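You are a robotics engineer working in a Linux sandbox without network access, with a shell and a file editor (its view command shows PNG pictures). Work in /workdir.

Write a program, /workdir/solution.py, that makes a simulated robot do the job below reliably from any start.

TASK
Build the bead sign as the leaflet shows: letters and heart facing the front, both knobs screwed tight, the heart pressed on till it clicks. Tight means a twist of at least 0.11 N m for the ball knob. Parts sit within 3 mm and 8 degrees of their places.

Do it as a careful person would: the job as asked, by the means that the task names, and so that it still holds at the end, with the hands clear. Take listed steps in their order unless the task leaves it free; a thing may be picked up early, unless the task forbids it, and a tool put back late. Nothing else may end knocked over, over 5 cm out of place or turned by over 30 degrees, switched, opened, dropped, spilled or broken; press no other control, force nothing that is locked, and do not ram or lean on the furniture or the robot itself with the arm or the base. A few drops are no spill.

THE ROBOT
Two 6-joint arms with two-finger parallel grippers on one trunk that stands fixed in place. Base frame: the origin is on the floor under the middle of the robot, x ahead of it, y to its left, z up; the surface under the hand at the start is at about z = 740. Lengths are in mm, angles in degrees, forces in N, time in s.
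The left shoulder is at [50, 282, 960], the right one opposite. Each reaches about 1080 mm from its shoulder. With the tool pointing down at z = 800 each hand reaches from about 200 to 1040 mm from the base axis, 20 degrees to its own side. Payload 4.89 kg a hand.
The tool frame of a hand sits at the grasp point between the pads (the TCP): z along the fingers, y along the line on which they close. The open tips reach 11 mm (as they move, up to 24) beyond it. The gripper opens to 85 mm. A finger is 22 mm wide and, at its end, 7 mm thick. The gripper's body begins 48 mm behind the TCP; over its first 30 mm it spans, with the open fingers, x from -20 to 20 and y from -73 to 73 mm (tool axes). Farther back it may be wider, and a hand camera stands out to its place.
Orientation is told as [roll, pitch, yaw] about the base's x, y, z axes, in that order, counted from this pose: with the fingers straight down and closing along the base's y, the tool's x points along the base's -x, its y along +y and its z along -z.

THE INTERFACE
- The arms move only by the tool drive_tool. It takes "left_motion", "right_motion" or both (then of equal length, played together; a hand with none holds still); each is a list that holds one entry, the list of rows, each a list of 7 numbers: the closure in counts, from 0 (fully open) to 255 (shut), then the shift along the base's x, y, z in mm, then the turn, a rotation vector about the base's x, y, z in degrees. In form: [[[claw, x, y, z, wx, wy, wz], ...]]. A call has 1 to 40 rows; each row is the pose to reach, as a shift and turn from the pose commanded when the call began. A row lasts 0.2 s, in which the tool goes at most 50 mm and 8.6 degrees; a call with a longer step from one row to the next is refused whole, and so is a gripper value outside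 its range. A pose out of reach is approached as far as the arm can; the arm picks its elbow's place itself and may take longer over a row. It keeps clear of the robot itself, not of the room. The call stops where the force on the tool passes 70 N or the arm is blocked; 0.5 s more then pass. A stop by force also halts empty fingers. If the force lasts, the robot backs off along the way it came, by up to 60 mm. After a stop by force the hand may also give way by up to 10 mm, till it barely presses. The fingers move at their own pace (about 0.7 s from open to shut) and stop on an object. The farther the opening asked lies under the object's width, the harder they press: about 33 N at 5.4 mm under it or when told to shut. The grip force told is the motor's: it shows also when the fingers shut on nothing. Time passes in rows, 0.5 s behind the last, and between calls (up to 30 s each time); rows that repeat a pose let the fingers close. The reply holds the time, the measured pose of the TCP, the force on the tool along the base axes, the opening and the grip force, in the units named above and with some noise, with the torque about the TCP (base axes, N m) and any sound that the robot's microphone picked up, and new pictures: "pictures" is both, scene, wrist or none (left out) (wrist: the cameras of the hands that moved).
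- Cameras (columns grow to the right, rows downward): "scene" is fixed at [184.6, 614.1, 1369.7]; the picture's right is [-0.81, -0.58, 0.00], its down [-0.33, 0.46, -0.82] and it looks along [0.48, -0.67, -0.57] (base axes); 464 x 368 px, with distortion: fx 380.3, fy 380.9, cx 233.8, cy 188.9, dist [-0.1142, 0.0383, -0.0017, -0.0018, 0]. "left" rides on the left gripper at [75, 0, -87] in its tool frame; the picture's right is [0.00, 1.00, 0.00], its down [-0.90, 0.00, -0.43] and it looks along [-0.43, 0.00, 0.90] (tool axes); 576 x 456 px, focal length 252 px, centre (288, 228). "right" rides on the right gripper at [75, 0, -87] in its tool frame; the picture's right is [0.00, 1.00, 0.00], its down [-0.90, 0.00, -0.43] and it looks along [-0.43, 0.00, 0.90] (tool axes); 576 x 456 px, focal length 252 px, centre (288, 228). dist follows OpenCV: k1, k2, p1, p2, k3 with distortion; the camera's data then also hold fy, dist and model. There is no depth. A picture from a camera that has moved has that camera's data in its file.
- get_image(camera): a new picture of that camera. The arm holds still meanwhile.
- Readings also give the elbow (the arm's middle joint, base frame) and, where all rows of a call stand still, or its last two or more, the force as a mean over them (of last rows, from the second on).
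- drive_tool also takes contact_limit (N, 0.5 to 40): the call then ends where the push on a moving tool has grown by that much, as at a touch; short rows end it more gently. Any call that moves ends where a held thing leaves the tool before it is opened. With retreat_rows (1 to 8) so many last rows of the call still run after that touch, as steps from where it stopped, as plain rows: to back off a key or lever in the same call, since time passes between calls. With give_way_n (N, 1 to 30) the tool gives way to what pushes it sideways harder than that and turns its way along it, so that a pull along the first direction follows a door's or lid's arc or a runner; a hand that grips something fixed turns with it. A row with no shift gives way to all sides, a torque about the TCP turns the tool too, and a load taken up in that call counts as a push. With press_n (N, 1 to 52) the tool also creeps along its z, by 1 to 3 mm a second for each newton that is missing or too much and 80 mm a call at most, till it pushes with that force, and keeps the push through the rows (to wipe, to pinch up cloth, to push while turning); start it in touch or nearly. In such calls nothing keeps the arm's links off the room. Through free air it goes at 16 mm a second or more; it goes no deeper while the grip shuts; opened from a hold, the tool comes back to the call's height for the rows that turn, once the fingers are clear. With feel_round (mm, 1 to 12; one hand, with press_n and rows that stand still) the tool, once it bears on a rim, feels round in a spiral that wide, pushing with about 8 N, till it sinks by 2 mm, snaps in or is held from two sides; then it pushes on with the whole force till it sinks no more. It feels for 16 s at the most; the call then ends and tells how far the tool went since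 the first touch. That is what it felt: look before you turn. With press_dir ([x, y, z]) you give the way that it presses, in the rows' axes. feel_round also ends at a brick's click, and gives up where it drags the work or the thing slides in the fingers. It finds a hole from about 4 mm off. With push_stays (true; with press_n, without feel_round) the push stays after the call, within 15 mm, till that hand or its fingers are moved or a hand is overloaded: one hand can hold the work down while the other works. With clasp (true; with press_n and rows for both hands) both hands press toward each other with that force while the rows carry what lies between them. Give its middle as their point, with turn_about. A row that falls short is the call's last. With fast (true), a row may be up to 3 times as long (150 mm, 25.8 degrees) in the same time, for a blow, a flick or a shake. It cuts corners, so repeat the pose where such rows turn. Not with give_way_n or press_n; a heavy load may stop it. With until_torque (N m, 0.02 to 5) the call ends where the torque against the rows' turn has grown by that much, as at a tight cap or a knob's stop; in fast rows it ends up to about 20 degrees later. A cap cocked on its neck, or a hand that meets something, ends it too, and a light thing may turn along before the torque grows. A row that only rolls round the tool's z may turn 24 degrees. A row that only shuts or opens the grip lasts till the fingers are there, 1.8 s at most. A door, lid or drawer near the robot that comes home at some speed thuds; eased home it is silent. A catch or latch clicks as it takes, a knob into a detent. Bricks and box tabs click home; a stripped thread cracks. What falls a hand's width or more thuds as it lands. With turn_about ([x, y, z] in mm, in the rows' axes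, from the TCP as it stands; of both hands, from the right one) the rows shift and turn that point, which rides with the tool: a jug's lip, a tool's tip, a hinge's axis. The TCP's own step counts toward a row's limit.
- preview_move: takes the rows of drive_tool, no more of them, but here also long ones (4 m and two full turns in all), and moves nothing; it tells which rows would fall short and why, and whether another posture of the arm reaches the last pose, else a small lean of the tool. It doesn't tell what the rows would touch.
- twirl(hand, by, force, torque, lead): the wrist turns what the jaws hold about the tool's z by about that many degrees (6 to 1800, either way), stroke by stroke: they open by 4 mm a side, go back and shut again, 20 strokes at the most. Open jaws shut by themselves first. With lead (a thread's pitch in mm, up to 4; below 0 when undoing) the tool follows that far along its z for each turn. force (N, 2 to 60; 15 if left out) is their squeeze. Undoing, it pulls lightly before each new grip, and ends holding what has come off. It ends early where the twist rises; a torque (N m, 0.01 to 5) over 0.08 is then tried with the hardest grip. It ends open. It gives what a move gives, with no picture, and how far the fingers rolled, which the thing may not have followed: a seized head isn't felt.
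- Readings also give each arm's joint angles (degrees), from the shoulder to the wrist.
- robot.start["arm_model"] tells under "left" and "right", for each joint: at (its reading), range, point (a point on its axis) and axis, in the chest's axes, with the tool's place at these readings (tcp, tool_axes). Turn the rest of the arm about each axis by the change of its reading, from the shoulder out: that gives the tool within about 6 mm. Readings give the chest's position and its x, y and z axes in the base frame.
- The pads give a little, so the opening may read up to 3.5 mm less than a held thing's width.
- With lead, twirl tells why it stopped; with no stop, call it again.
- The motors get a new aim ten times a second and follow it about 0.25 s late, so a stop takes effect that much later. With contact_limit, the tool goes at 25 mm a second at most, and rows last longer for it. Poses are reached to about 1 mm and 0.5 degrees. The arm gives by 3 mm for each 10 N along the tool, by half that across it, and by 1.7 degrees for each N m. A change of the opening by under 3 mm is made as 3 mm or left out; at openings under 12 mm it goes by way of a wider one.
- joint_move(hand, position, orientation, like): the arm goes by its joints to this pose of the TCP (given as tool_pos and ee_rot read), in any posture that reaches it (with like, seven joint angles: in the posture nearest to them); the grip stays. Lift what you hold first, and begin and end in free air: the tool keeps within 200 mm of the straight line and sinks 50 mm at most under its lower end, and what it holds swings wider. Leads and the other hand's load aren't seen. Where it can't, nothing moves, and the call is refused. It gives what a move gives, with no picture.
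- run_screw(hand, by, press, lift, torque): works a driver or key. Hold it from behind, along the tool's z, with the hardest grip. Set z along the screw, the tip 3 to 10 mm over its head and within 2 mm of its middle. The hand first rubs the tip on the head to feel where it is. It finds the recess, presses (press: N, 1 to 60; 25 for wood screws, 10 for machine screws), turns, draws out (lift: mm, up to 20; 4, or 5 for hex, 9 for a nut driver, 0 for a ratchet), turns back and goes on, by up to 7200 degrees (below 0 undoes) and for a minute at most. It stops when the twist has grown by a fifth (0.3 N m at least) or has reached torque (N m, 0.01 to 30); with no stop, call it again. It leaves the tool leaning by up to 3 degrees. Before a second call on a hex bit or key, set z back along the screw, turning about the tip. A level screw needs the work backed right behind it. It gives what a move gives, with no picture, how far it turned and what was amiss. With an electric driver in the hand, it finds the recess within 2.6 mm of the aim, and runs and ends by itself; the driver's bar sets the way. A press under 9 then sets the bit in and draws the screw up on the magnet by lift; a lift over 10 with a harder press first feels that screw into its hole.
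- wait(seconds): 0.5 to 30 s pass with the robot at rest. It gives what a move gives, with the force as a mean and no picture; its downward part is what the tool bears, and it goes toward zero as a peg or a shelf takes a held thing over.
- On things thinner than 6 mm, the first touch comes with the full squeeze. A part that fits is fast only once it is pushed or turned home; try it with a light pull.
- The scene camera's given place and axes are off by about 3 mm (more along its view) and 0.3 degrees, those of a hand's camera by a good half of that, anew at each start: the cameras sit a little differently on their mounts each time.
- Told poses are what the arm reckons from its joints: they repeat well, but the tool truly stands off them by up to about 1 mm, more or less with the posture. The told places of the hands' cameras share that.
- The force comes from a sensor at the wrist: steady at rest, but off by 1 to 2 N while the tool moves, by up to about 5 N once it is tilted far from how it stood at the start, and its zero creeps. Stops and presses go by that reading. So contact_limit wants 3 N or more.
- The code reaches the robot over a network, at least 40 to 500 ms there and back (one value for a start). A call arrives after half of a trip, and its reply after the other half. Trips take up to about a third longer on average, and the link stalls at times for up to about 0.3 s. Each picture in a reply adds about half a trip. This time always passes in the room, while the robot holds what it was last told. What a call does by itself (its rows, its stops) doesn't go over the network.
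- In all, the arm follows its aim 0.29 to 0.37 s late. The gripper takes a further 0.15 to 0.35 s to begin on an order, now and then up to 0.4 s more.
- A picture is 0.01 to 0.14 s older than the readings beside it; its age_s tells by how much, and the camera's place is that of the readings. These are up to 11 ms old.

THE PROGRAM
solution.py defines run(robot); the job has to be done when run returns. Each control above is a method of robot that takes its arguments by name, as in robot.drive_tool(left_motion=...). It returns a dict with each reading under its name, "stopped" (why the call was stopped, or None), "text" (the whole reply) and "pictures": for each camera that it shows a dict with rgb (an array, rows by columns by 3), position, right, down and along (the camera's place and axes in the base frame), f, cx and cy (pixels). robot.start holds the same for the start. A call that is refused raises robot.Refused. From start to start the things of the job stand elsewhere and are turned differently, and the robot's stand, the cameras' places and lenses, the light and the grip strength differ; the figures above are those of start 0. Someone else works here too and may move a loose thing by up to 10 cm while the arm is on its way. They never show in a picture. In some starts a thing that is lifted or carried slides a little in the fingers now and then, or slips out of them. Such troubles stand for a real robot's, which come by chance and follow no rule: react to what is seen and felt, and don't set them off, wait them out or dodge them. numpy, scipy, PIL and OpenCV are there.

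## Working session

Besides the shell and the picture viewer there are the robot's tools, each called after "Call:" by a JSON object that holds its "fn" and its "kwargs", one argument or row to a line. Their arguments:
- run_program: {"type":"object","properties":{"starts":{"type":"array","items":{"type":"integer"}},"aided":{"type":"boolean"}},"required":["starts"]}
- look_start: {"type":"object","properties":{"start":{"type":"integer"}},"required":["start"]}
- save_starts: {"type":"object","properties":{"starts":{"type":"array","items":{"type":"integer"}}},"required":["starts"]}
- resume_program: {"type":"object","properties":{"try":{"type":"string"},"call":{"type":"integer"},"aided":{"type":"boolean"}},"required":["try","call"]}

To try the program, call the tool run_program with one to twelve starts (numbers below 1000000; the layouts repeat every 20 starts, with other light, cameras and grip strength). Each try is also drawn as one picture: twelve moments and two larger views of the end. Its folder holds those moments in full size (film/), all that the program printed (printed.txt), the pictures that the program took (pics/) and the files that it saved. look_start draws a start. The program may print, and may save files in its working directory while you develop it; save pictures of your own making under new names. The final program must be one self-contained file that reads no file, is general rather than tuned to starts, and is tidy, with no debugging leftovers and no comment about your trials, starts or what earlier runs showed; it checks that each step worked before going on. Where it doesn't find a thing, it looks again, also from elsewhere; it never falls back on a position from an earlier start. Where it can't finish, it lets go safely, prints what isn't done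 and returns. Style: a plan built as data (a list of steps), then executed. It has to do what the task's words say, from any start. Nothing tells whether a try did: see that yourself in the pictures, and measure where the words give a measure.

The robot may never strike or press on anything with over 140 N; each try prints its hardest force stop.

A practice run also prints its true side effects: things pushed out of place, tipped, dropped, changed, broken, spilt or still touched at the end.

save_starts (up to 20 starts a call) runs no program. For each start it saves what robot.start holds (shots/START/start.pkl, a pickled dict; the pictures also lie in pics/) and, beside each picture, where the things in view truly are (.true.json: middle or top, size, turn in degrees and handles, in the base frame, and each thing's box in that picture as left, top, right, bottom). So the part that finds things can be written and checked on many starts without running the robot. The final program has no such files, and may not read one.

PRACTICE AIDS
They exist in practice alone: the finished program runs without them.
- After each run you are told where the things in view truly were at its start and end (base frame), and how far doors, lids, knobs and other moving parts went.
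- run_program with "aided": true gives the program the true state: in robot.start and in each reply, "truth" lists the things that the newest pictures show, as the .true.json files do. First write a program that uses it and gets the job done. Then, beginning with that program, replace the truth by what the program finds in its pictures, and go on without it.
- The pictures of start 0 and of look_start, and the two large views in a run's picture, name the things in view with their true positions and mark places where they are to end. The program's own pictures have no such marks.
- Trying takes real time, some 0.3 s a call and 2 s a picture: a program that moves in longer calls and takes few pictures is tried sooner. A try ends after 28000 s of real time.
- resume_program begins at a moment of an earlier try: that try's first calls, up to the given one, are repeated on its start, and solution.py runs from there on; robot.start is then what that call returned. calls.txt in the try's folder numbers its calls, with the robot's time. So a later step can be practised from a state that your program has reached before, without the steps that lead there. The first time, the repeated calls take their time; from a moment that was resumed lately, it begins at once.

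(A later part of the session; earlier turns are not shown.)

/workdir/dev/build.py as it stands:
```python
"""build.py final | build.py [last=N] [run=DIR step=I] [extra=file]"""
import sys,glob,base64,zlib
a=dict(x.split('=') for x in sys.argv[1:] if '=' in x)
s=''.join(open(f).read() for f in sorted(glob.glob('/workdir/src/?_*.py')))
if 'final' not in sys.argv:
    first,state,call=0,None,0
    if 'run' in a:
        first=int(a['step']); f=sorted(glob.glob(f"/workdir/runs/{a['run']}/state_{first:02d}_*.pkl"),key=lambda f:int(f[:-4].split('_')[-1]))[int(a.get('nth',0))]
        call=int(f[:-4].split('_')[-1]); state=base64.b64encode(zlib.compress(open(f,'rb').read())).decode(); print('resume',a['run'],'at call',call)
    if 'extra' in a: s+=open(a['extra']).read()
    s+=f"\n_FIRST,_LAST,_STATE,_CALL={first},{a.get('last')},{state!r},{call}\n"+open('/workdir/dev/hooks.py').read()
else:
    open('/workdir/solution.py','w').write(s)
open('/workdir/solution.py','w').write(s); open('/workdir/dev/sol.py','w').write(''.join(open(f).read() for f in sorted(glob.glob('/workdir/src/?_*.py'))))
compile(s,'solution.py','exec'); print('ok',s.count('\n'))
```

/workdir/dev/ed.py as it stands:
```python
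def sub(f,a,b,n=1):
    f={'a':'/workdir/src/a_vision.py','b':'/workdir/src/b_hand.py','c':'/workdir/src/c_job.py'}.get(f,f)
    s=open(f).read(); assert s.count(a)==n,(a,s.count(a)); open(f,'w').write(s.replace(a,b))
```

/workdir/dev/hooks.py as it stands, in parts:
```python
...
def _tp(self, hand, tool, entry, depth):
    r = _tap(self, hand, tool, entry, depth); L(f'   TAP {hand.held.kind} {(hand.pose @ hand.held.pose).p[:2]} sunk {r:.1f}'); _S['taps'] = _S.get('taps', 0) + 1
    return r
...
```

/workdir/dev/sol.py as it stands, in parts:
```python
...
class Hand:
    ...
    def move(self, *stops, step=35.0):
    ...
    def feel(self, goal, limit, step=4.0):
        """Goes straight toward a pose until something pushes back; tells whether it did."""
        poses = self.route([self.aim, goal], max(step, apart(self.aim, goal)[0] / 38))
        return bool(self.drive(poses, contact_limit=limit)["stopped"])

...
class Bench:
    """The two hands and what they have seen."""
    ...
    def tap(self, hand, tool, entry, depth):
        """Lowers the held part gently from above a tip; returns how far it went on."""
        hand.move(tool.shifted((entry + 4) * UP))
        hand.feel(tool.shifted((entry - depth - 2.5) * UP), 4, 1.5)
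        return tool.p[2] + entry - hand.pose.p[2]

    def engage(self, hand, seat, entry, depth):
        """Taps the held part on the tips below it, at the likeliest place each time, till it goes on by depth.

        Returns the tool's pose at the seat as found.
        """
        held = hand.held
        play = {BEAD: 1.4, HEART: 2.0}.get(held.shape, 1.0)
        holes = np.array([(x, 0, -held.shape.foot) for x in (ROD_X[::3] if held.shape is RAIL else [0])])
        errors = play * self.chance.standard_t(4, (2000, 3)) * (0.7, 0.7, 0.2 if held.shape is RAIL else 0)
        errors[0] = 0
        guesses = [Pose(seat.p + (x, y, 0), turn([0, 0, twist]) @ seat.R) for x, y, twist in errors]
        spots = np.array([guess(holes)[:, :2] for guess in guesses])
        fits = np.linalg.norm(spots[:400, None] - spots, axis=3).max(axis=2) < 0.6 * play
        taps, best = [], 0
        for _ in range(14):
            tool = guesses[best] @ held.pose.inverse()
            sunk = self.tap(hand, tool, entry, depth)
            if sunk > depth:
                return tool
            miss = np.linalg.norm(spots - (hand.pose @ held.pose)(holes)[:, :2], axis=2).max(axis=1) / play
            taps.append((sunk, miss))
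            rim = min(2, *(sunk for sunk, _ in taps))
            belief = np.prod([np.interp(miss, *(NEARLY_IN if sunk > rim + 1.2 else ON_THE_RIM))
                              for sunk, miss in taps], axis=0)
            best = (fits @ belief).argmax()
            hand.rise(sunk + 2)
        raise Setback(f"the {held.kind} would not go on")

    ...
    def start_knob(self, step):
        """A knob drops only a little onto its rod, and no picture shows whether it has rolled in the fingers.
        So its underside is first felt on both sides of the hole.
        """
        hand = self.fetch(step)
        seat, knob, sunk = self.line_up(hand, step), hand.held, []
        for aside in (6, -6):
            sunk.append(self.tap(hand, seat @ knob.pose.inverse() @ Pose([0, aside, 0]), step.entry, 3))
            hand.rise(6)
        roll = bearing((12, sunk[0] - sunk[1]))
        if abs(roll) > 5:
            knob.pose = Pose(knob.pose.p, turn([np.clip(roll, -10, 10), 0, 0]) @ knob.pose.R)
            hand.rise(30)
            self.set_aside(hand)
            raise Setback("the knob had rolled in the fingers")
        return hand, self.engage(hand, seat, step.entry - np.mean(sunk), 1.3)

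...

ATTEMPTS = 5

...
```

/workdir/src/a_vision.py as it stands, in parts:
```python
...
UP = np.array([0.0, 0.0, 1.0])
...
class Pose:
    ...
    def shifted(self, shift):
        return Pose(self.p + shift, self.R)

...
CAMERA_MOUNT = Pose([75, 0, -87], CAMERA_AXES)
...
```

```bash
cd /workdir; cat > /tmp/e.py <<'E'
import sys; sys.path.insert(0,'dev')
from ed import sub
sub('c','''        """Lowers the held part gently from above a tip; returns how far it went on."""
        hand.move(tool.shifted((entry + 4) * UP))
        hand.feel(tool.shifted((entry - depth - 2.5) * UP), 4, 1.5)
        return tool.p[2] + entry - hand.pose.p[2]
''','''        """Lowers the held part gently from above a tip; returns how far it went on, and how it swerved."""
        hand.move(tool.shifted((entry + 4) * UP))
        above = hand.pose
        hand.feel(tool.shifted((entry - depth - 2.5) * UP), 4, 1.5)
        return tool.p[2] + entry - hand.pose.p[2], (hand.pose.p - above.p)[:2]
''')
sub('c','''        taps, best = [], 0
''','''        taps, best, drawn = [], 0, 0.0
''')
sub('c','''            sunk = self.tap(hand, tool, entry, depth)
            if sunk > depth:
                return tool
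            miss = np.linalg.norm(spots - (hand.pose @ held.pose)(holes)[:, :2], axis=2).max(axis=1) / play
            taps.append((sunk, miss))
''','''            sunk, swerve = self.tap(hand, tool, entry, depth)
            if sunk > depth:
                return tool
            offsets = spots - (hand.pose @ held.pose)(holes)[:, :2]
            miss, before = (np.linalg.norm(offsets + shift, axis=2).max(axis=1) for shift in (0, swerve))
            taps.append((sunk, miss / play))
            if sunk < 6:    # a chamfer draws the part toward the tip's middle
                drawn += 1.5 * (before - miss) * min(np.linalg.norm(swerve), 1.2)
''')
sub('c','''            best = (fits @ belief).argmax()
''','''            best = (fits @ (belief * np.exp(drawn))).argmax()
''')
sub('c','''Pose([0, aside, 0]), step.entry, 3))''','''Pose([0, aside, 0]), step.entry, 3)[0])''')
sub('c','ATTEMPTS = 5','ATTEMPTS = 7')
E
python3 /tmp/e.py; sed -i "s/sunk {r:.1f}')/sunk {r[0]:.1f} swerve {r[1]}')/" dev/hooks.py; python3 dev/build.py run=033_start36 step=9 last=10
```

```text
resume 033_start36 at call 145
ok 1828
```

Call:
{"fn": "resume_program", "kwargs": {
  "try": "033_start36",
  "call": 145
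}}

```text
start 36: the program ran to its end; ended at 390 s after 48 calls; force stops 0; side effects: none; picture: runs/034_start36/film.png
truly, at the start (base frame, mm): sign base middle [656.0, 25.0, 814.0], turned 95.0 degrees; red sign bead middle [469.0, -151.0, 751.0], turned -83.0 degrees; beige sign bead middle [743.0, -388.0, 751.0], turned -112.0 degrees; beige sign bead middle [716.0, -238.0, 751.0], turned 92.0 degrees; red sign bead middle [523.0, -214.0, 751.0], turned 60.0 degrees; pink sign bead middle [580.0, -350.0, 751.0], turned -114.0 degrees; white sign bead middle [596.0, -220.0, 751.0], turned -119.0 degrees; white sign bead middle [682.0, -289.0, 751.0], turned -104.0 degrees; pink sign bead middle [661.0, -355.0, 751.0], turned 52.0 degrees; red letter block middle [789.0, -6.0, 761.0], turned -73.0 degrees; white letter block middle [780.0, 330.0, 761.0], turned -89.0 degrees; pink letter block middle [644.0, 381.0, 761.0], turned -23.0 degrees; grey letter block middle [723.0, 247.0, 761.0], turned -104.0 degrees; top rail middle [516.0, 3.0, 754.0], turned -113.0 degrees; ball knob middle [674.0, -171.0, 754.0], turned 42.0 degrees; ball knob middle [841.0, -316.0, 754.0], turned -91.0 degrees
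truly, at the end (base frame, mm): sign base middle [656.0, 24.0, 814.0], turned 95.0 degrees; red sign bead middle [663.0, -74.0, 789.0], turned -26.0 degrees; beige sign bead middle [653.0, 57.0, 789.0], turned -9.0 degrees; beige sign bead middle [659.0, -9.0, 789.0], turned -169.0 degrees; red sign bead middle [647.0, 122.0, 789.0], turned 88.0 degrees; pink sign bead middle [580.0, -350.0, 751.0], turned -114.0 degrees; white sign bead middle [596.0, -220.0, 751.0], turned -119.0 degrees; white sign bead middle [682.0, -289.0, 751.0], turned -104.0 degrees; pink sign bead middle [661.0, -355.0, 751.0], turned 52.0 degrees; red letter block middle [664.0, -74.0, 821.0], turned 94.0 degrees; white letter block middle [659.0, -9.0, 821.0], turned 95.0 degrees; pink letter block middle [644.0, 381.0, 761.0], turned -23.0 degrees; grey letter block middle [723.0, 247.0, 761.0], turned -104.0 degrees; top rail middle [516.0, 3.0, 754.0], turned -113.0 degrees; ball knob middle [674.0, -171.0, 754.0], turned 42.0 degrees; ball knob middle [841.0, -316.0, 754.0], turned -91.0 degrees
The sign is built.
calls 193 clock 389.7 cpu 4 taps 9
```

```bash
cd /workdir; grep -E "fit|line_up|TAP|!!|^   #(1[6-9][0-9])" runs/034_start36/log.txt | grep -vE " n2  p" | sed -E "s/ \{'contact_limit': ([0-9]+)\}/ L\1/; s/stopped in (row [0-9]+).*/STOP \1/; s/drive //; s/Tz[-0-9.]+ //" | cut -c1-150
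```

```text
   fit[sight_load] O block v2 ag 0.77 d[1.87, -0.25, 1.38] w[0.02, 0.95, 0.12] -> [660.5 -24.7 931.6] r[ 0.1 -1.1 94.8]
   fit[sight_base] base v2 ag 0.96 d[0.28, 1.87, -0.07] w[0.0, 0.07, 0.45] -> [655.3  24.2 739.9] r[ 0.   0.1 94.9]
  line_up [658.1  -8.5 821. ] r[ 0.   0.  94.9] held [ 1.9 -0.3 26.9] r[-180.     0.9    0.1]
   #161 t342 l n12 L4 p[657.9  -9.8 929.7] r[  0.1  -1.  -84.9] F[-1.  -0.4  0.5] w42.0 STOP row 4
   TAP O block [657.6  -8.4] sunk -2.8 swerve [-0.2 -0.3]
   #164 t345 l n12 L4 p[659.3  -9.8 929.9] r[  0.1  -1.  -84.9] F[-1.3 -0.7  0.5] w42.0 STOP row 4
   TAP O block [659.   -8.4] sunk -3.0 swerve [-0.1 -0.3]
   #167 t349 l n12 L4 p[659.4 -11.  929.9] r[  0.1  -1.  -84.9] F[-1.  -0.7  0.5] w42.0 STOP row 4
   TAP O block [659.1  -9.6] sunk -3.0 swerve [0.  0.2]
   #170 t353 l n12 L4 p[658.4  -8.  926.2] r[  0.   -0.9 -84.9] F[-0.9  0.4 -1. ] w42.0 STOP row 5
   TAP O block [658.   -6.6] sunk 0.7 swerve [-0.3  0.7]
   #173 t357 l n12 L4 p[657.8  -8.3 923.3] r[  0.1  -0.8 -84.9] F[-0.8  1.3 -0.9] w42.0 STOP row 9
   TAP O block [657.5  -6.8] sunk 3.6 swerve [-0.1  0.1]
   #176 t362 l n12 L4 p[658.2  -8.4 922.1] r[  0.1  -0.9 -84.9] F[-1.1  0.6 -0.6] w42.0 STOP row 9
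   TAP O block [657.9  -7. ] sunk 4.8 swerve [0.3 0.6]
   #179 t366 l n12 L4 p[659.   -8.6 927.1] r[  0.   -0.9 -84.9] F[-1.2 -0.2 -0.1] w42.0 STOP row 5
   TAP O block [658.6  -7.2] sunk -0.2 swerve [-0.4  0.3]
   #182 t370 l n12 L4 p[658.3  -8.7 923.5] r[  0.1  -0.6 -84.9] F[-0.8  0.4 -0.6] w42.0 STOP row 8
   TAP O block [658.   -7.1] sunk 3.4 swerve [0.1 0.7]
   #185 t376 l n12 L4 p[658.8  -7.8 913.5] r[ -0.3  -1.  -84.9] F[-0.9  0.2 -0.4] w42.0 
   TAP O block [658.3  -6.4] sunk 13.4 swerve [0.1 0.1]
   #186 t380 l n17 L6 p[658.7  -8.  851.7] r[ -0.3  -0.9 -84.9] F[-0.8 -0.8  0.7] w42.0 STOP row 17
   #187 t381 l n2 L6 p[658.7  -8.  851.7] r[ -0.3  -0.9 -84.9] F[-1.  -0.6  0.8] w42.0 STOP row 2
   #188 t383 l n2 L6 p[658.8  -8.  851.7] r[ -0.3  -0.9 -84.9] F[-1.2 -0.7  1.2] w42.0 STOP row 2
   #189 t384 l n2 L6 p[658.4  -8.  851.7] r[  0.1  -0.9 -85.2] F[-1.  -0.9  1.1] w42.0 STOP row 2
   #190 t385 l n2 L6 p[658.4  -8.  851.7] r[  0.1  -0.9 -85.2] F[-1.2 -0.7  1.2] w42.0 STOP row 2
   #191 t387 l n3  p[658.4  -8.  851.7] r[  0.1  -0.9 -85.2] F[-1.2 -1.   0.4] w53.5 
   #192 t389 l n5  p[658.3  -7.8 960.4] r[  0.1  -0.9 -85.2] F[-0.6 -0.7 -0.1] w53.5 
   #193 t390 l n2 {'pictures': 'wrist'} p[658.3  -7.8 960.4] r[  0.1  -0.9 -85.2] F[-0.4 -0.8 -0.2] w53.5 
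   fit[is_on] O block v3 ag 0.95 d[0.41, 0.01, 1.78] w[-0.25, -0.01, 0.1] -> [658.5  -8.6 822.8] r[ 0.   0.3 95. ]
```

```bash
cd /workdir; cat > /tmp/e.py <<'E'
import sys; sys.path.insert(0,'dev')
from ed import sub
sub('c','''                return tool
            offsets = spots''','''                return tool
            if sunk < -1.2 and held.shape in (BEAD, BLOCK):
                ray = held.pose.p - CAMERA_MOUNT.p      # it hangs lower than it looked: farther along the line of sight
                held.pose, taps, sunk, drawn = held.pose.shifted(-sunk * ray / ray[2]), [], 0.0, 0.0
            offsets = spots''')
E
python3 /tmp/e.py; grep -n "class Shape" -B2 -A32 src/a_vision.py; grep -n "class Pose" -A32 src/a_vision.py; python3 dev/build.py run=033_start36 step=9 last=10; awk 'length>120 {print FILENAME": "FNR}' src/*.py
```

```text
109-
110-@dataclass(eq=False)
111:class Shape:
112-    """Convex solids of the part's colour, with holes and pins. The origin is where it is gripped."""
113-    solids: list
114-    foot: float                                 # how far the underside lies below the origin
115-    widths: dict                                # between the fingers, by the axis along which they close
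116-    bite: float                                 # how far the finger tips should reach past the origin
117-    period: float = 0.0                         # turn about z after which it looks the same; 0: round
118-    holes: list = field(default_factory=list)   # rim points and the way that the mouth faces
119-    pins: list = field(default_factory=list)
120-
121-    def __post_init__(self):
122-        self.points = np.vstack(self.solids)
123-        self.width = self.widths[1]     # of the grip with which it is mounted
124-        self.faces = []     # of a box: corners and normal
125-        if len(self.points) == 8:
126-            self.faces = [(self.points[self.points @ normal == (self.points @ normal).max()], normal)
127-                          for normal in np.vstack([np.eye(3), -np.eye(3)])]
128-        low, high = self.points.min(axis=0), self.points.max(axis=0)
129-        spans = [np.linspace(a, b, 2 + int((b - a) / 12)) for a, b in zip(low, high)]
130-        self.probes = np.stack(np.meshgrid(*spans), axis=-1).reshape(-1, 3)
131-
132-    def resting(self, xy, R):
133-        height = self.foot if R[2, 2] > 0.99 else -(self.points @ R[2]).min()
134-        return Pose([xy[0], xy[1], TABLE + height], R)
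135-
136-
137-def bore(radius, z0, z1, x=0.0):
138-    return [(ring(radius, z0, x, 16), -UP), (ring(radius, z1, x, 16), UP)]
139-
140-
141-BEAD = Shape([ball(13.5, -11, 11, 11)], 11.0, {1: 27.0}, 8.0, holes=bore(3.5, -10, 10))
142-KNOB = Shape([lathe([(10.5, -13), (14, -8), (15, -1.5), (14, 5.5), (11.3, 10.3), (6.3, 14), (1.5, 15)])],
143-             13.0, {1: 30.0}, 8.0, holes=[(ring(3.5, -13, 0, 16), -UP)])
57:class Pose:
58-    p: np.ndarray
59-    R: np.ndarray = field(default_factory=lambda: np.eye(3))
60-
61-    def __post_init__(self):
62-        self.p = np.array(self.p, float)
63-
64-    def __matmul__(self, other):
65-        return Pose(self.p + self.R @ other.p, self.R @ other.R)
66-
67-    def __call__(self, points):
68-        return np.asarray(points, float) @ self.R.T + self.p
69-
70-    def inverse(self):
71-        return Pose(-self.R.T @ self.p, self.R.T)
72-
73-    def shifted(self, shift):
74-        return Pose(self.p + shift, self.R)
75-
76-    @property
77-    def yaw(self):
78-        return bearing(self.R[:, 0])
79-
80-    @property
81-    def tilt(self):
82-        return angle_between(self.R[:, 2], UP)
83-
84-
85-# ---------------------------------------------------------------- solid models
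86-
87-def box(x, y, z0, z1):
88-    return np.array([[i * x, j * y, k] for i in (-1, 1) for j in (-1, 1) for k in (z0, z1)], float)
89-
resume 033_start36 at call 145
ok 1831
```

Call:
{"fn": "resume_program", "kwargs": {
  "try": "033_start36",
  "call": 145
}}

```text
start 36: the program ran to its end; ended at 351 s after 20 calls; force stops 0; side effects: none; picture: runs/035_start36/film.png
truly, at the start (base frame, mm): sign base middle [656.0, 25.0, 814.0], turned 95.0 degrees; red sign bead middle [469.0, -151.0, 751.0], turned -83.0 degrees; beige sign bead middle [743.0, -388.0, 751.0], turned -112.0 degrees; beige sign bead middle [716.0, -238.0, 751.0], turned 92.0 degrees; red sign bead middle [523.0, -214.0, 751.0], turned 60.0 degrees; pink sign bead middle [580.0, -350.0, 751.0], turned -114.0 degrees; white sign bead middle [596.0, -220.0, 751.0], turned -119.0 degrees; white sign bead middle [682.0, -289.0, 751.0], turned -104.0 degrees; pink sign bead middle [661.0, -355.0, 751.0], turned 52.0 degrees; red letter block middle [789.0, -6.0, 761.0], turned -73.0 degrees; white letter block middle [780.0, 330.0, 761.0], turned -89.0 degrees; pink letter block middle [644.0, 381.0, 761.0], turned -23.0 degrees; grey letter block middle [723.0, 247.0, 761.0], turned -104.0 degrees; top rail middle [516.0, 3.0, 754.0], turned -113.0 degrees; ball knob middle [674.0, -171.0, 754.0], turned 42.0 degrees; ball knob middle [841.0, -316.0, 754.0], turned -91.0 degrees
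truly, at the end (base frame, mm): sign base middle [656.0, 25.0, 814.0], turned 95.0 degrees; red sign bead middle [663.0, -74.0, 789.0], turned -26.0 degrees; beige sign bead middle [653.0, 57.0, 789.0], turned -9.0 degrees; beige sign bead middle [659.0, -8.0, 789.0], turned -168.0 degrees; red sign bead middle [647.0, 123.0, 789.0], turned 88.0 degrees; pink sign bead middle [580.0, -350.0, 751.0], turned -114.0 degrees; white sign bead middle [596.0, -220.0, 751.0], turned -119.0 degrees; white sign bead middle [682.0, -289.0, 751.0], turned -104.0 degrees; pink sign bead middle [661.0, -355.0, 751.0], turned 52.0 degrees; red letter block middle [664.0, -73.0, 821.0], turned 94.0 degrees; white letter block middle [658.0, -8.0, 821.0], turned 95.0 degrees; pink letter block middle [644.0, 381.0, 761.0], turned -23.0 degrees; grey letter block middle [723.0, 247.0, 761.0], turned -104.0 degrees; top rail middle [516.0, 3.0, 754.0], turned -113.0 degrees; ball knob middle [674.0, -171.0, 754.0], turned 42.0 degrees; ball knob middle [841.0, -316.0, 754.0], turned -91.0 degrees
slid O block [5.2 0.5]
The sign is built.
calls 165 clock 351.0 cpu 3 taps 1
```

```bash
cd /workdir; cat > dev/x8.py <<'E'

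_sl0 = Bench.sight_load
def _mis(self, hand, view):
    _sl0(self, hand, view)
    ray = hand.held.pose.p - CAMERA_MOUNT.p
    hand.held.pose = hand.held.pose.shifted(-3.5 * ray / ray[2])
Bench.sight_load = _mis
E
python3 dev/build.py run=033_start36 step=9 last=15 extra=dev/x8.py
```

```text
resume 033_start36 at call 145
ok 1838
```

Call:
{"fn": "resume_program", "kwargs": {
  "try": "033_start36",
  "call": 145
}}

```text
start 36: the program ran to its end; ended at 593 s after 148 calls; force stops 0; side effects: none; picture: runs/036_start36/film.png
truly, at the start (base frame, mm): sign base middle [656.0, 25.0, 814.0], turned 95.0 degrees; red sign bead middle [469.0, -151.0, 751.0], turned -83.0 degrees; beige sign bead middle [743.0, -388.0, 751.0], turned -112.0 degrees; beige sign bead middle [716.0, -238.0, 751.0], turned 92.0 degrees; red sign bead middle [523.0, -214.0, 751.0], turned 60.0 degrees; pink sign bead middle [580.0, -350.0, 751.0], turned -114.0 degrees; white sign bead middle [596.0, -220.0, 751.0], turned -119.0 degrees; white sign bead middle [682.0, -289.0, 751.0], turned -104.0 degrees; pink sign bead middle [661.0, -355.0, 751.0], turned 52.0 degrees; red letter block middle [789.0, -6.0, 761.0], turned -73.0 degrees; white letter block middle [780.0, 330.0, 761.0], turned -89.0 degrees; pink letter block middle [644.0, 381.0, 761.0], turned -23.0 degrees; grey letter block middle [723.0, 247.0, 761.0], turned -104.0 degrees; top rail middle [516.0, 3.0, 754.0], turned -113.0 degrees; ball knob middle [674.0, -171.0, 754.0], turned 42.0 degrees; ball knob middle [841.0, -316.0, 754.0], turned -91.0 degrees
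truly, at the end (base frame, mm): sign base middle [656.0, 25.0, 814.0], turned 95.0 degrees; white sign bead middle [658.0, -8.0, 853.0], turned -84.0 degrees; white sign bead middle [653.0, 58.0, 853.0], turned -9.0 degrees; pink sign bead middle [664.0, -74.0, 853.0], turned 149.0 degrees; red letter block middle [664.0, -73.0, 821.0], turned 94.0 degrees; white letter block middle [659.0, -9.0, 821.0], turned 95.0 degrees; pink letter block middle [653.0, 57.0, 821.0], turned 95.0 degrees; grey letter block middle [648.0, 123.0, 821.0], turned 95.0 degrees; top rail middle [516.0, 3.0, 754.0], turned -113.0 degrees; heart topper middle [618.0, 292.0, 750.0], turned 75.0 degrees; leaflet middle [958.0, -24.0, 873.0], turned -83.0 degrees; masking tape middle [936.0, 310.0, 752.0], turned -90.0 degrees; pink silk rose middle [591.0, 535.0, 760.0], turned -27.0 degrees
slid O block [4.1 0.6]
slid V block [4.  0.3]
slid E block [4.  0.4]
slid pink bead [3.5 0.3]
slid white bead [4.2 0.1]
slid white bead [4.3 0.1]
The sign is built.
calls 293 clock 592.9 cpu 18 taps 15
```

```bash
cd /workdir; grep -E "line_up|TAP|!!" runs/036_start36/log.txt | cut -c1-130
```

```text
  line_up [658.2  -8.8 820.9] r[ 0.   0.  94.9] held [ 2.3 -0.2 22.1] r[-180.     0.5   -0.2]
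   TAP O block [658.1  -8.4] sunk -2.6 swerve [0.1 0. ]
   TAP O block [658.1  -8.5] sunk 13.2 swerve [-0.1  0.4]
  line_up [652.9  57.3 820.9] r[ 0.   0.  94.9] held [ 2.  -0.2 21.7] r[ 179.8   -0.2 -180. ]
   TAP V block [652.6  56.2] sunk -0.2 swerve [ 0.4 -0.7]
   TAP V block [653.1  56. ] sunk 5.9 swerve [-0.1 -0.6]
   TAP V block [653.   56.2] sunk -0.2 swerve [-0.2 -1.1]
   TAP V block [652.9  55. ] sunk 13.3 swerve [ 0.3 -0.4]
  line_up [647.2 123.4 820.8] r[ 0.   0.  94.9] held [ 2.2 -0.2 22.3] r[179.9   0.4   0. ]
   TAP E block [647. 123.] sunk -3.6 swerve [-0.2  0. ]
   TAP E block [647.1 123.4] sunk 13.6 swerve [-0.2 -0.2]
  line_up [664.6 -74.2 852.5] r[ 0.   0.  94.5] held [ 0.8  0.  12.7] r[ 179.9    0.3 -180. ]
   TAP pink bead [664.6 -74.8] sunk -1.5 swerve [0.1 0. ]
   TAP pink bead [664.9 -75.1] sunk 12.8 swerve [0.5 0.1]
  line_up [659.4  -8.2 852.7] r[ 0.   0.  94.4] held [ 2.3 -0.1 12.3] r[-180.     0.1  180. ]
   TAP white bead [659.4  -9. ] sunk -0.4 swerve [ 0.2 -1.1]
   TAP white bead [659.4 -10.8] sunk 13.6 swerve [ 0.3 -0.3]
  line_up [654.   57.5 852.8] r[ 0.   0.  94.4] held [ 2.4 -0.1 12.2] r[-180.    -0.1  180. ]
   TAP white bead [654.   56.5] sunk -0.2 swerve [ 0.  -0.8]
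   TAP white bead [653.   56.7] sunk -0.6 swerve [ 0.4 -0.7]
   TAP white bead [654.5  55.1] sunk 13.3 swerve [-0.4  0.1]
```

```bash
cd /workdir; python3 dev/build.py run=025_start29 step=19; sed -n '460,464p' runs/028_start29/calls.txt
```

```text
resume 025_start29 at call 419
ok 1831
460 1361.8 s drive_tool
461 1363.4 s drive_tool
462 1365.1 s drive_tool
463 1366.5 s drive_tool
```

Call:
{"fn": "resume_program", "kwargs": {
  "try": "028_start29",
  "call": 463
}}

```text
start 29: the program ran to its end; ended at 1496 s after 51 calls; force stops 0; side effects: none; picture: runs/037_start29/film.png
truly, at the start (base frame, mm): sign base middle [584.0, -22.0, 814.0], turned -86.0 degrees; red sign bead middle [381.0, -138.0, 751.0], turned -79.0 degrees; beige sign bead middle [583.0, -400.0, 751.0], turned -91.0 degrees; beige sign bead middle [737.0, -122.0, 751.0], turned -104.0 degrees; red sign bead middle [528.0, -318.0, 751.0], turned -118.0 degrees; pink sign bead middle [491.0, -414.0, 751.0], turned 11.0 degrees; white sign bead middle [555.0, -224.0, 751.0], turned -26.0 degrees; white sign bead middle [653.0, -313.0, 751.0], turned -10.0 degrees; pink sign bead middle [435.0, -334.0, 751.0], turned -124.0 degrees; red letter block middle [484.0, 242.0, 761.0], turned 159.0 degrees; white letter block middle [705.0, 69.0, 761.0], turned -172.0 degrees; pink letter block middle [411.0, 370.0, 761.0], turned 144.0 degrees; grey letter block middle [681.0, -6.0, 761.0], turned 16.0 degrees; top rail middle [463.0, -85.0, 754.0], turned 94.0 degrees; ball knob middle [749.0, -250.0, 754.0], turned -64.0 degrees; ball knob middle [702.0, -358.0, 754.0], turned -79.0 degrees
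truly, at the end (base frame, mm): sign base middle [568.0, -23.0, 814.0], turned -78.0 degrees; red sign bead middle [547.0, 74.0, 789.0], turned 10.0 degrees; beige sign bead middle [575.0, -55.0, 789.0], turned 20.0 degrees; beige sign bead middle [561.0, 9.0, 789.0], turned -77.0 degrees; red sign bead middle [589.0, -120.0, 789.0], turned -24.0 degrees; pink sign bead middle [590.0, -120.0, 854.0], turned 128.0 degrees; white sign bead middle [561.0, 9.0, 854.0], turned 14.0 degrees; white sign bead middle [575.0, -56.0, 854.0], turned 90.0 degrees; pink sign bead middle [547.0, 74.0, 854.0], turned -24.0 degrees; red letter block middle [547.0, 74.0, 821.0], turned -78.0 degrees; white letter block middle [561.0, 9.0, 821.0], turned -79.0 degrees; pink letter block middle [575.0, -56.0, 821.0], turned -77.0 degrees; grey letter block middle [590.0, -120.0, 821.0], turned -80.0 degrees; top rail middle [568.0, -23.0, 879.0], turned 102.0 degrees; ball knob middle [547.0, 74.0, 893.0], turned 171.0 degrees; ball knob middle [590.0, -120.0, 893.0], turned -45.0 degrees
Setback: the right arm fell short
The sign is built.
calls 470 clock 1495.5 cpu 9 taps 1
```

```bash
cd /workdir; grep -E "fit|==|line_up|TAP|!!|snap" runs/037_start29/log.txt | cut -c1-170; grep -B4 -A6 SETBACK runs/037_start29/log.txt | cut -c1-150
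```

```text
== step 19 set_on (Seat(kind='heart', x=0, z=139.0, tip=153.0, yaw=90),) call 419 t0
!! SETBACK the right arm fell short
   fit[agreement] base v2 ag 0.24 d[1.08, -0.36, 0.16] w[-0.0, 0.0, -0.1] -> [585.8 -23.5 740.2] r[ -0.   -0.  -86.6]
   fit[agreement] base v2 ag 1.00 d[0.05, -0.07, -0.01] w[0.0, 0.0, -0.01] -> [569.  -24.3 739.9] r[  0.    0.  -77.9]
   fit[agreement] base v2 ag 1.00 d[0.0, 0.0, -0.01] w[0.0, 0.0, 0.0] -> [569.  -24.3 739.9] r[  0.    0.  -77.9]
== step 19 set_on (Seat(kind='heart', x=0, z=139.0, tip=153.0, yaw=90),) call 426 t1384
   fit[sight_load] heart v5 ag 0.98 d[0.25, 0.02, -0.06] w[-0.04, -0.36, 0.25] -> [568.4 -24.5 953.6] r[ 0.2 -0.4 12.1]
   fit[sight_crown] crown v5 ag 0.78 d[-1.54, 0.44, 0.32] w[0.25, -0.56, -0.1] -> [567.4 -23.9 872.2] r[  0.6   0.1 -78. ]
  line_up [566.8 -24.1 921.2] r[ 0.  -0.  12.1] held [-4.7  0.  17. ] r[-179.9  -68.1 -179.9]
   TAP heart [567.1 -24.1] sunk 10.4 swerve [0.5 0.3]
   fit[is_on] heart v6 ag 0.87 d[-1.84, 0.14, 2.02] w[0.1, 0.04, 0.28] -> [567.1 -24.2 922.9] r[ 0.1  0.  12.4]
== step 20 press_home (Seat(kind='heart', x=0, z=139.0, tip=153.0, yaw=90),) call 462 t1476
   #468 t1490 drive r n5 {'press_n': 15} p[569.4 -24.2 959.1] r[-0.3 -0.1 12.1] F[-1.9 -2.5 15.2] Tz0.000 w16.7 heard: snap
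== step 21 clear_hands () call 469 t1492
== step 19 set_on (Seat(kind='heart', x=0, z=139.0, tip=153.0, yaw=90),) call 419 t0
  choose heart [710.2 296.3 748. ] r[180.   81.5 -51.9] cost 10.3 left pick [710.2 296.3 763.2] r[  0.    0.  -51.9] direct False
   #420 t1370 drive l n3  p[ 339.9  339.4 1060. ] r[-0.1  0.2  0.1] F[-0.9  1.  -0.1] Tz-0.020 w67.5 
   #421 t1374 drive r n15  p[ 338.5 -337.7 1060.7] r[-0.2 -0.1  6.6] F[ 0.  -0.7  0.9] Tz0.010 w46.4 
!! SETBACK the right arm fell short
   #422 t1376 drive r n3  p[ 338.6 -337.7 1060.9] r[-0.2 -0.1  6.6] F[-0.5 -0.7  0.6] Tz0.010 w85.1 
   #423 t1378 drive r n2 {'pictures': 'wrist'} p[ 338.6 -337.7 1060.9] r[-0.2 -0.1  6.6] F[ 0.1 -0.6  0.8] Tz0.010 w85.1 
   view 1
  look  /1
   #425 t1383 drive r n15  p[ 584.5  -23.9 1060.9] r[ 0.2  9.7 -0.1] F[-0.3 -0.8  0.5] Tz0.010 w85.1 
   #426 t1384 drive r n2 {'pictures': 'wrist'} p[ 584.5  -24.1 1061. ] r[ 0.2  9.7 -0.1] F[-0.4 -0.7  0.5] Tz0.020 w85.1 
```

```bash
cd /workdir; sed -n 1,56p src/a_vision.py; echo ...; sed -n 89,108p src/a_vision.py; echo ...; sed -n 143,425p src/a_vision.py
```

```text
"""Builds the bead-and-block sign.

Everything is found with the hand cameras: colour blobs are matched to solid models of the
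parts, and the models' edges are then fitted to the picture. Units: mm, degrees, N.
"""
import contextlib
import functools
import itertools
import math
from dataclasses import dataclass, field

import cv2
import numpy as np
from scipy.spatial import ConvexHull
from scipy.spatial.distance import cdist
from scipy.spatial.transform import Rotation

# ---------------------------------------------------------------- the kit

TABLE = 740.0
BASE_HEIGHT, BEAD_HEIGHT, BLOCK_SIZE, RAIL_HEIGHT, PEG_HEIGHT = 38.0, 22.0, 42.0, 14.0, 14.0
ROD_X = (-99.0, -33.0, 33.0, 99.0)          # left to right, seen from the front
ROD_TOP = (147.0, 139.0, 139.0, 147.0)      # above the table
RAIL_LEVEL = BASE_HEIGHT + 2 * BEAD_HEIGHT + BLOCK_SIZE + 1
TOP_LEVEL = RAIL_LEVEL + RAIL_HEIGHT
THREAD_PITCH, KNOB_TORQUE = 1.0, 0.2        # mm, N m
UP = np.array([0.0, 0.0, 1.0])


# ---------------------------------------------------------------- geometry

def turn(vector):
    return Rotation.from_rotvec(np.asarray(vector, float), degrees=True).as_matrix()


def turn_vector(matrix):
    return Rotation.from_matrix(matrix).as_rotvec(degrees=True)


def unit(vector):
    return vector / max(np.linalg.norm(vector), 1e-9)


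def bearing(vector):
    return math.degrees(math.atan2(vector[1], vector[0]))


def wrap(angle, period=360.0):
    return (angle + period / 2) % period - period / 2


def angle_between(a, b):
    return math.degrees(math.acos(np.clip(unit(a) @ unit(b), -1, 1)))


@dataclass(eq=False)
...


def ring(radius, z, x=0.0, count=32):
    a = np.linspace(0, 2 * np.pi, count, endpoint=False)
    return np.column_stack([x + radius * np.cos(a), radius * np.sin(a), np.full(count, float(z))])


def lathe(profile, x=0.0):
    return np.vstack([ring(radius, z, x) for radius, z in profile])


def ball(radius, z0, z1, rings):
    a = np.linspace(math.asin(z0 / radius), math.asin(z1 / radius), rings)
    return lathe(zip(radius * np.cos(a), radius * np.sin(a)))


def lobe(side):
    outline = np.vstack([ring(14.0, 0, 11.8 * side)[:, :2], [[0, -32.2]]])
    return np.array([[x, y, z] for y, z in outline for x in (-6.0, 6.0)])

...
             13.0, {1: 30.0}, 8.0, holes=[(ring(3.5, -13, 0, 16), -UP)])
BLOCK = Shape([box(21, 21, -21, 21)], 21.0, {0: 42.0, 1: 42.0}, -3.0, 90.0, bore(3.5, -21, 21))
RAIL = Shape([box(125, 16, -7, 7)], 7.0, {1: 32.0, 2: 14.0}, 12.0, 180.0,
             [hole for x in ROD_X for hole in bore(3.7, -7, 7, x)])
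PEG = lathe([(3, 7), (3, 18), (2.2, 20.2), (0.8, 21)])
CROWN = Shape(RAIL.solids, 7.0, RAIL.widths, 0.0, 180.0,   # the rail with its peg and both knobs
              pins=[PEG] + [KNOB.points + (x, 0, 20) for x in ROD_X[::3]])
HEART = Shape([lobe(-1), lobe(1), lathe([(13.0, -42), (12.7, -33.5), (7.2, -24.3)])],
              42.0, {0: 12.0, 1: 51.6}, 6.0, 360.0, [(ring(3.6, -42, 0, 16), -UP)])
RODS = [lathe([(3, BASE_HEIGHT), (3, top - taper), (end, top + 0.7)], x)
        for x, top, taper, end in zip(ROD_X, ROD_TOP, (0.5, 3, 3, 0.5), (2.1, 1.3, 1.3, 2.1))]
BASE = Shape([box(150, 45, 2, BASE_HEIGHT)], 0.0, {1: 90.0}, 0.0, 180.0, pins=RODS)

KINDS = {   # name: shape, colour, how many
    "base": (BASE, "brown", 1), "rail": (RAIL, "brown", 1), "heart": (HEART, "red", 1),
    "knob": (KNOB, "black", 2), "crown": (CROWN, "brown", 0),
    "red bead": (BEAD, "red", 2), "beige bead": (BEAD, "beige", 2),
    "pink bead": (BEAD, "pink", 2), "white bead": (BEAD, "white", 2),
    "L block": (BLOCK, "red", 1), "O block": (BLOCK, "white", 1),
    "V block": (BLOCK, "pink", 1), "E block": (BLOCK, "grey", 1),
}

# Hues as log(R/G), log(B/G), counted from the hue of the teal table top.
HUES = {"table": (0.0, 0.0), "blue": (0.12, 0.22), "plain": (0.26, 0.0), "beige": (0.39, -0.26),
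        "brown": (0.64, -0.33), "pink": (0.61, 0.11), "red": (1.25, 0.16)}
HUE_INDEX = {name: i for i, name in enumerate(HUES)}
HUE_INDEX.update(white=HUE_INDEX["plain"], grey=HUE_INDEX["plain"], black=HUE_INDEX["plain"])


# ---------------------------------------------------------------- pictures

CAMERA_AXES = turn([0, -25.5, 0]) @ turn([0, 0, 90])
CAMERA_MOUNT = Pose([75, 0, -87], CAMERA_AXES)


def tip_reach(opening):
    """How far the finger tips stand beyond the TCP."""
    return float(np.interp(opening, [0, 18, 28, 41, 51, 68, 85], [24.3, 24.1, 23.6, 22.5, 20.8, 16.7, 10.9]))


def gripper_solids(opening):
    """The gripper as convex solids in the tool frame."""
    tip, half = tip_reach(opening), opening / 2

    def slab(x, side, corners):
        return np.array([[i * x, side * y, z] for i in (-1, 1) for y, z in corners])

    solids = [box(20, 20, -70, -52), lathe([(38, -66), (38, -100)])]
    for side in (-1, 1):
        knuckle = (half + 33, tip - 52)
        solids += [slab(11, side, [(half, tip), (half + 7, tip), (half + 7, tip - 38), (half, tip - 38)]),
                   slab(8, side, [(half + 7, tip - 8), (half + 12, tip - 10), (half + 14, tip - 38),
                                  (half + 7, tip - 38)]),
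                   slab(19, side, [(half + 2, tip - 42), (half + 13, tip - 42), (20, -80), (8, -80)]),
                   slab(14, side, [(half + 10, tip - 43), (knuckle[0], tip - 45), knuckle,
                                   (half / 3 + 55, -85), (20, -85)])]
    return solids


@dataclass(eq=False)
class Camera:
    """What is learnt about a hand's camera while the job runs."""
    mount: Pose = field(default_factory=lambda: CAMERA_MOUNT)
    table_hue: np.ndarray = None


class Screen:
    """A convex solid, a little enlarged, that hides what lies behind it."""

    def __init__(self, solid):
        self.solid, self.middle = solid, solid.mean(axis=0)
        self.radius = np.linalg.norm(solid - self.middle, axis=1).max() + 2

    def planes(self):
        return np.unique(ConvexHull(self.solid).equations.round(4), axis=0) - (0, 0, 0, 1.2)

    def hides(self, eye, points):
        passing = np.linalg.norm(np.cross(points - eye, self.middle - eye), axis=1)
        if not np.any(passing < self.radius * np.linalg.norm(points - eye, axis=1)):
            return np.zeros(len(points), bool)
        normals, offsets = self.planes[:, :3], self.planes[:, 3]
        rates = (points - eye) @ normals.T + 1e-9
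        crossings = -(normals @ eye + offsets) / rates
        enters = np.where(rates < 0, crossings, 0).max(axis=1, initial=0)
        return enters < np.where(rates > 0, crossings, 1).min(axis=1, initial=1)


class View:
    """One picture of a hand's camera, with its pixels sorted by hue."""

    def __init__(self, picture, tcp, opening, camera):
        axes = np.column_stack([picture["right"], picture["down"], picture["along"]])
        self.tool = Pose(tcp, turn(turn_vector(axes @ CAMERA_AXES.T)))
        self.camera = camera
        self.focal = picture["f"]
        self.centre = np.array([picture["cx"], picture["cy"]]) - 0.5
        self.rgb = np.asarray(picture["rgb"], np.float32)[..., :3]
        self.size = self.rgb.shape[:2]

        hidden = self.paint([self.tool(solid) for solid in gripper_solids(opening)])
        hidden[[0, -1]] = hidden[:, [0, -1]] = 1
        self.margin = cv2.distanceTransform(1 - hidden, cv2.DIST_L2, 3)

        logs = np.log(cv2.GaussianBlur(self.rgb, (0, 0), 0.9) + 4)
        self.light = logs[..., 1]
        hue = logs[..., [0, 2]] - logs[..., [1]]
        if camera.table_hue is None:
            teal = (hue[..., 0] < -0.11) & (np.abs(hue[..., 1]) < 0.14) & (self.light > 3.6)
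            camera.table_hue = np.median(hue[teal], axis=0)
        hue -= camera.table_hue
        self.whiteness = self.light - 5 * hue[..., 1]   # the white parts are warm, the grey one bluish
        self.hues = np.argmin([np.hypot(hue[..., 0] - a, hue[..., 1] - b) for a, b in HUES.values()], axis=0)

    @property
    def eye(self):
        return self.tool @ self.camera.mount

    def project(self, points):
        local = self.eye.inverse()(points)
        return self.centre + self.focal * local[..., :2] / np.maximum(local[..., 2:], 5.0)

    def centroid(self, mask, window, z):
        """The middle of the area that a mask covers at a height."""
        eye = self.eye
        pixels = np.argwhere(mask)[:, ::-1] + window[:2]
        rays = np.column_stack([(pixels - self.centre) / self.focal, np.ones(len(pixels))]) @ eye.R.T
        depths = (z - eye.p[2]) / np.minimum(rays[:, 2], -0.05)
        return eye.p + np.average(rays * depths[:, None], axis=0, weights=np.abs(depths) ** 3 + 1e-9)

    def paint(self, solids, window=None):
        """Mask of convex solids, in the whole picture or a window (left, top, width, height) of it."""
        left, top, width, height = window or (0, 0, self.size[1], self.size[0])
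        mask = np.zeros((height, width), np.uint8)
        for solid in solids:
            pixels = np.clip(self.project(solid) - (left, top), -1e4, 1e4)
            cv2.fillConvexPoly(mask, cv2.convexHull(np.round(pixels * 8).astype(np.int32)), 1, shift=3)
        return mask

    def lookup(self, image, pixels):
        """Nearest pixel values; the border's outside the picture."""
        u = np.clip(np.round(pixels[..., 0]), 0, self.size[1] - 1).astype(int)
        v = np.clip(np.round(pixels[..., 1]), 0, self.size[0] - 1).astype(int)
        return image[v, u]

    def colours(self, pixels):
        return cv2.remap(self.rgb, pixels.astype(np.float32), None, cv2.INTER_CUBIC,
                         borderMode=cv2.BORDER_REPLICATE)

    def in_sight(self, points, screens=()):
        """Which points are hidden neither by the gripper nor by one of the screens."""
        seen = self.lookup(self.margin, self.project(points)) > 4
        for screen in screens:
            seen[seen] = ~screen.hides(self.eye.p, points[seen])
        return seen

    def share(self, points, colour):
        """The share of the visible points that show this colour; nan where most are hidden."""
        seen = self.in_sight(points)
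        if seen.mean() < 0.3:
            return math.nan
        return float(np.mean(self.lookup(self.hues, self.project(points))[seen] == HUE_INDEX[colour]))


# ---------------------------------------------------------------- fitting models to edges

def contour(view, points, spacing=3.0):
    """Points along the outline of a convex solid, with their outward normals in the picture."""
    pixels = view.project(points)
    hull = cv2.convexHull(pixels.astype(np.float32), returnPoints=False)[:, 0]
    hull = np.append(hull, hull[0])
    sides = np.diff(pixels[hull], axis=0)
    lengths = np.linalg.norm(sides, axis=1) + 1e-9
    ends = np.cumsum(lengths)
    along = np.linspace(0, ends[-1], int(np.clip(ends[-1] / spacing, 12, 400)), endpoint=False)
    side = np.searchsorted(ends, along, side="right")
    part = (1 - (ends[side] - along) / lengths[side])[:, None]
    normals = sides[side][:, ::-1] * (1, -1) / lengths[side, None]
    return points[hull[side]] * (1 - part) + points[hull[side + 1]] * part, normals


def model_edges(view, shape, pose, screens):
    """Visible edge points of a shape, their normals, and which of them are its outer outline."""
    def facing_camera(outlines, least):
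        return [pose(outline) for outline, normal in outlines
                if (pose.R @ normal) @ unit(view.eye.p - pose(outline.mean(axis=0))) > least]

    solids = [pose(solid) for solid in shape.solids]
    inside = cv2.distanceTransform(view.paint(solids), cv2.DIST_L2, 3)
    edges = []
    for outline in solids:
        points, normals = contour(view, outline)
        keep = view.lookup(inside, view.project(points) + 2 * normals) == 0
        edges.append((points[keep], normals[keep], np.ones(keep.sum(), bool)))
    for outline in facing_camera(shape.faces, 0.3):
        points, normals = contour(view, outline)
        keep = view.lookup(inside, view.project(points)) > 7
        edges.append((points[keep], normals[keep], np.zeros(keep.sum(), bool)))
    for outline in facing_camera(shape.holes, 0.45):
        points, normals = contour(view, outline)
        edges.append((points, normals, np.zeros(len(points), bool)))
    for pin in shape.pins:
        points, normals = contour(view, pose(pin), 1.5)
        keep = pose.inverse()(points)[:, 2] > pin[:, 2].min() + 3
        edges.append((points[keep], normals[keep], np.zeros(keep.sum(), bool)))
    points, normals, outer = (np.concatenate(column) for column in zip(*edges))
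    seen = view.in_sight(points, screens)
    return points[seen], normals[seen], outer[seen]


def find_edges(view, pixels, normals, outer, colour, span):
    """Offsets along the normals to the likeliest colour edges, and whether there is one."""
    steps = np.arange(-span - 2, span + 2.1, 0.5)
    lines = pixels[:, None] + steps[None, :, None] * normals[:, None]
    sideways = normals[:, None, ::-1] * (1, -1)
    profile = sum(view.colours(lines + k * sideways) for k in (-1, 0, 1)) / 3
    slope = np.linalg.norm(profile[:, 4:] - profile[:, :-4], axis=2)
    steps, lines = steps[2:-2], lines[:, 2:-2]

    def own(offset):
        return view.lookup(view.hues, lines + offset * normals[:, None]) == HUE_INDEX[colour]

    plausible = np.where(outer[:, None], (0.25 + own(-2.5)) * (1.25 - own(2.5)), 1.0)
    score = slope * plausible * np.exp(-0.5 * (steps / span) ** 2)
    rows, last = np.arange(len(pixels)), len(steps) - 2
    peak = score[:, 1:-1].argmax(axis=1) + 1
    for _ in range(3):
        peak = np.clip(peak - 1 + np.argmax([slope[rows, peak + k] for k in (-1, 0, 1)], axis=0), 1, last)
    before, top, after = (slope[rows, peak + k] for k in (-1, 0, 1))
    fraction = np.clip(0.5 * (before - after) / np.minimum(before - 2 * top + after, -1e-6), -1, 1)
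    return steps[peak] + 0.5 * fraction, top > 7


def fit(views, kind, pose, slack, spans=(6, 4, 2.5, 2, 2), screens=(), axes=None, calibrate=False):
    """Fits a part's pose to its edges in the views; returns it with the share of edges that agree,
    counted in the direction in which that share is least.

    slack: how far the pose may be off, as shifts and turns along the axes (else the base frame's).
    screens: solids that may hide the part. With calibrate, the camera's mount is fitted too.
    """
    shape, colour, _ = KINDS[kind]
    spread = np.array([*slack, 0.2] + ([3, 3, 3, 0.4, 0.4, 0.4] if calibrate else []), float)
    state = np.zeros(len(spread))   # pose, outward bias of the edges in pixels, mount
    camera, start, agreeing = views[0].camera, pose, 0.0
    mount, axes = camera.mount, np.eye(3) if axes is None else axes
    screens = [Screen(solid) for solid in screens]
    for span in spans:
        jacobians, offsets, directions, expected = [], [], [], np.zeros((2, 2))
        for view in views:
            points, normals, outer = model_edges(view, shape, pose, screens)
            if len(points) < 8:
                continue
            eye = view.eye
            offset, found = find_edges(view, view.project(points), normals, outer, colour, span)
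            local = eye.inverse()(points)
            pull = np.column_stack([normals, -(normals * local[:, :2]).sum(axis=1) / local[:, 2]])
            pull *= view.focal / local[:, 2:]
            own = pull @ eye.R.T @ axes
            columns = [own, np.radians(np.cross((points - pose.p) @ axes, own)), outer[:, None]]
            if calibrate:
                columns += [-pull, -np.radians(np.cross(local, pull))]
            jacobians.append(np.hstack(columns)[found])
            offsets.append((offset - state[6] * outer)[found])
            directions.append(normals[found])
            expected += normals[outer | found].T @ normals[outer | found]
        if sum(map(len, offsets)) < 8:
            return start, 0.0
        jacobian, offset = np.vstack(jacobians), np.concatenate(offsets)
        step = np.zeros(len(state))
        for scale in (span / 2, span / 3, span / 5, span / 6):
            weight = 4.0 / (1 + ((offset - jacobian @ step) / scale) ** 2)
            step = np.linalg.solve(jacobian.T @ (jacobian * weight[:, None]) + np.diag(spread ** -2.0),
                                   jacobian.T @ (weight * offset) - state / spread ** 2)
        state += step
        pose = Pose(start.p + axes @ state[:3], turn(axes @ state[3:6]) @ start.R)
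        if calibrate:
            camera.mount = mount @ Pose(state[7:10], turn(state[10:13]))
        good = np.vstack(directions)[np.abs(offset - jacobian @ step) < 0.8]
        padding, overall = 15 * np.eye(2), len(good) / np.trace(expected)
        shares = np.linalg.solve(expected + padding, good.T @ good + overall * padding)
        agreeing = float(np.linalg.eigvals(shares).real.min())
    return pose, agreeing
```

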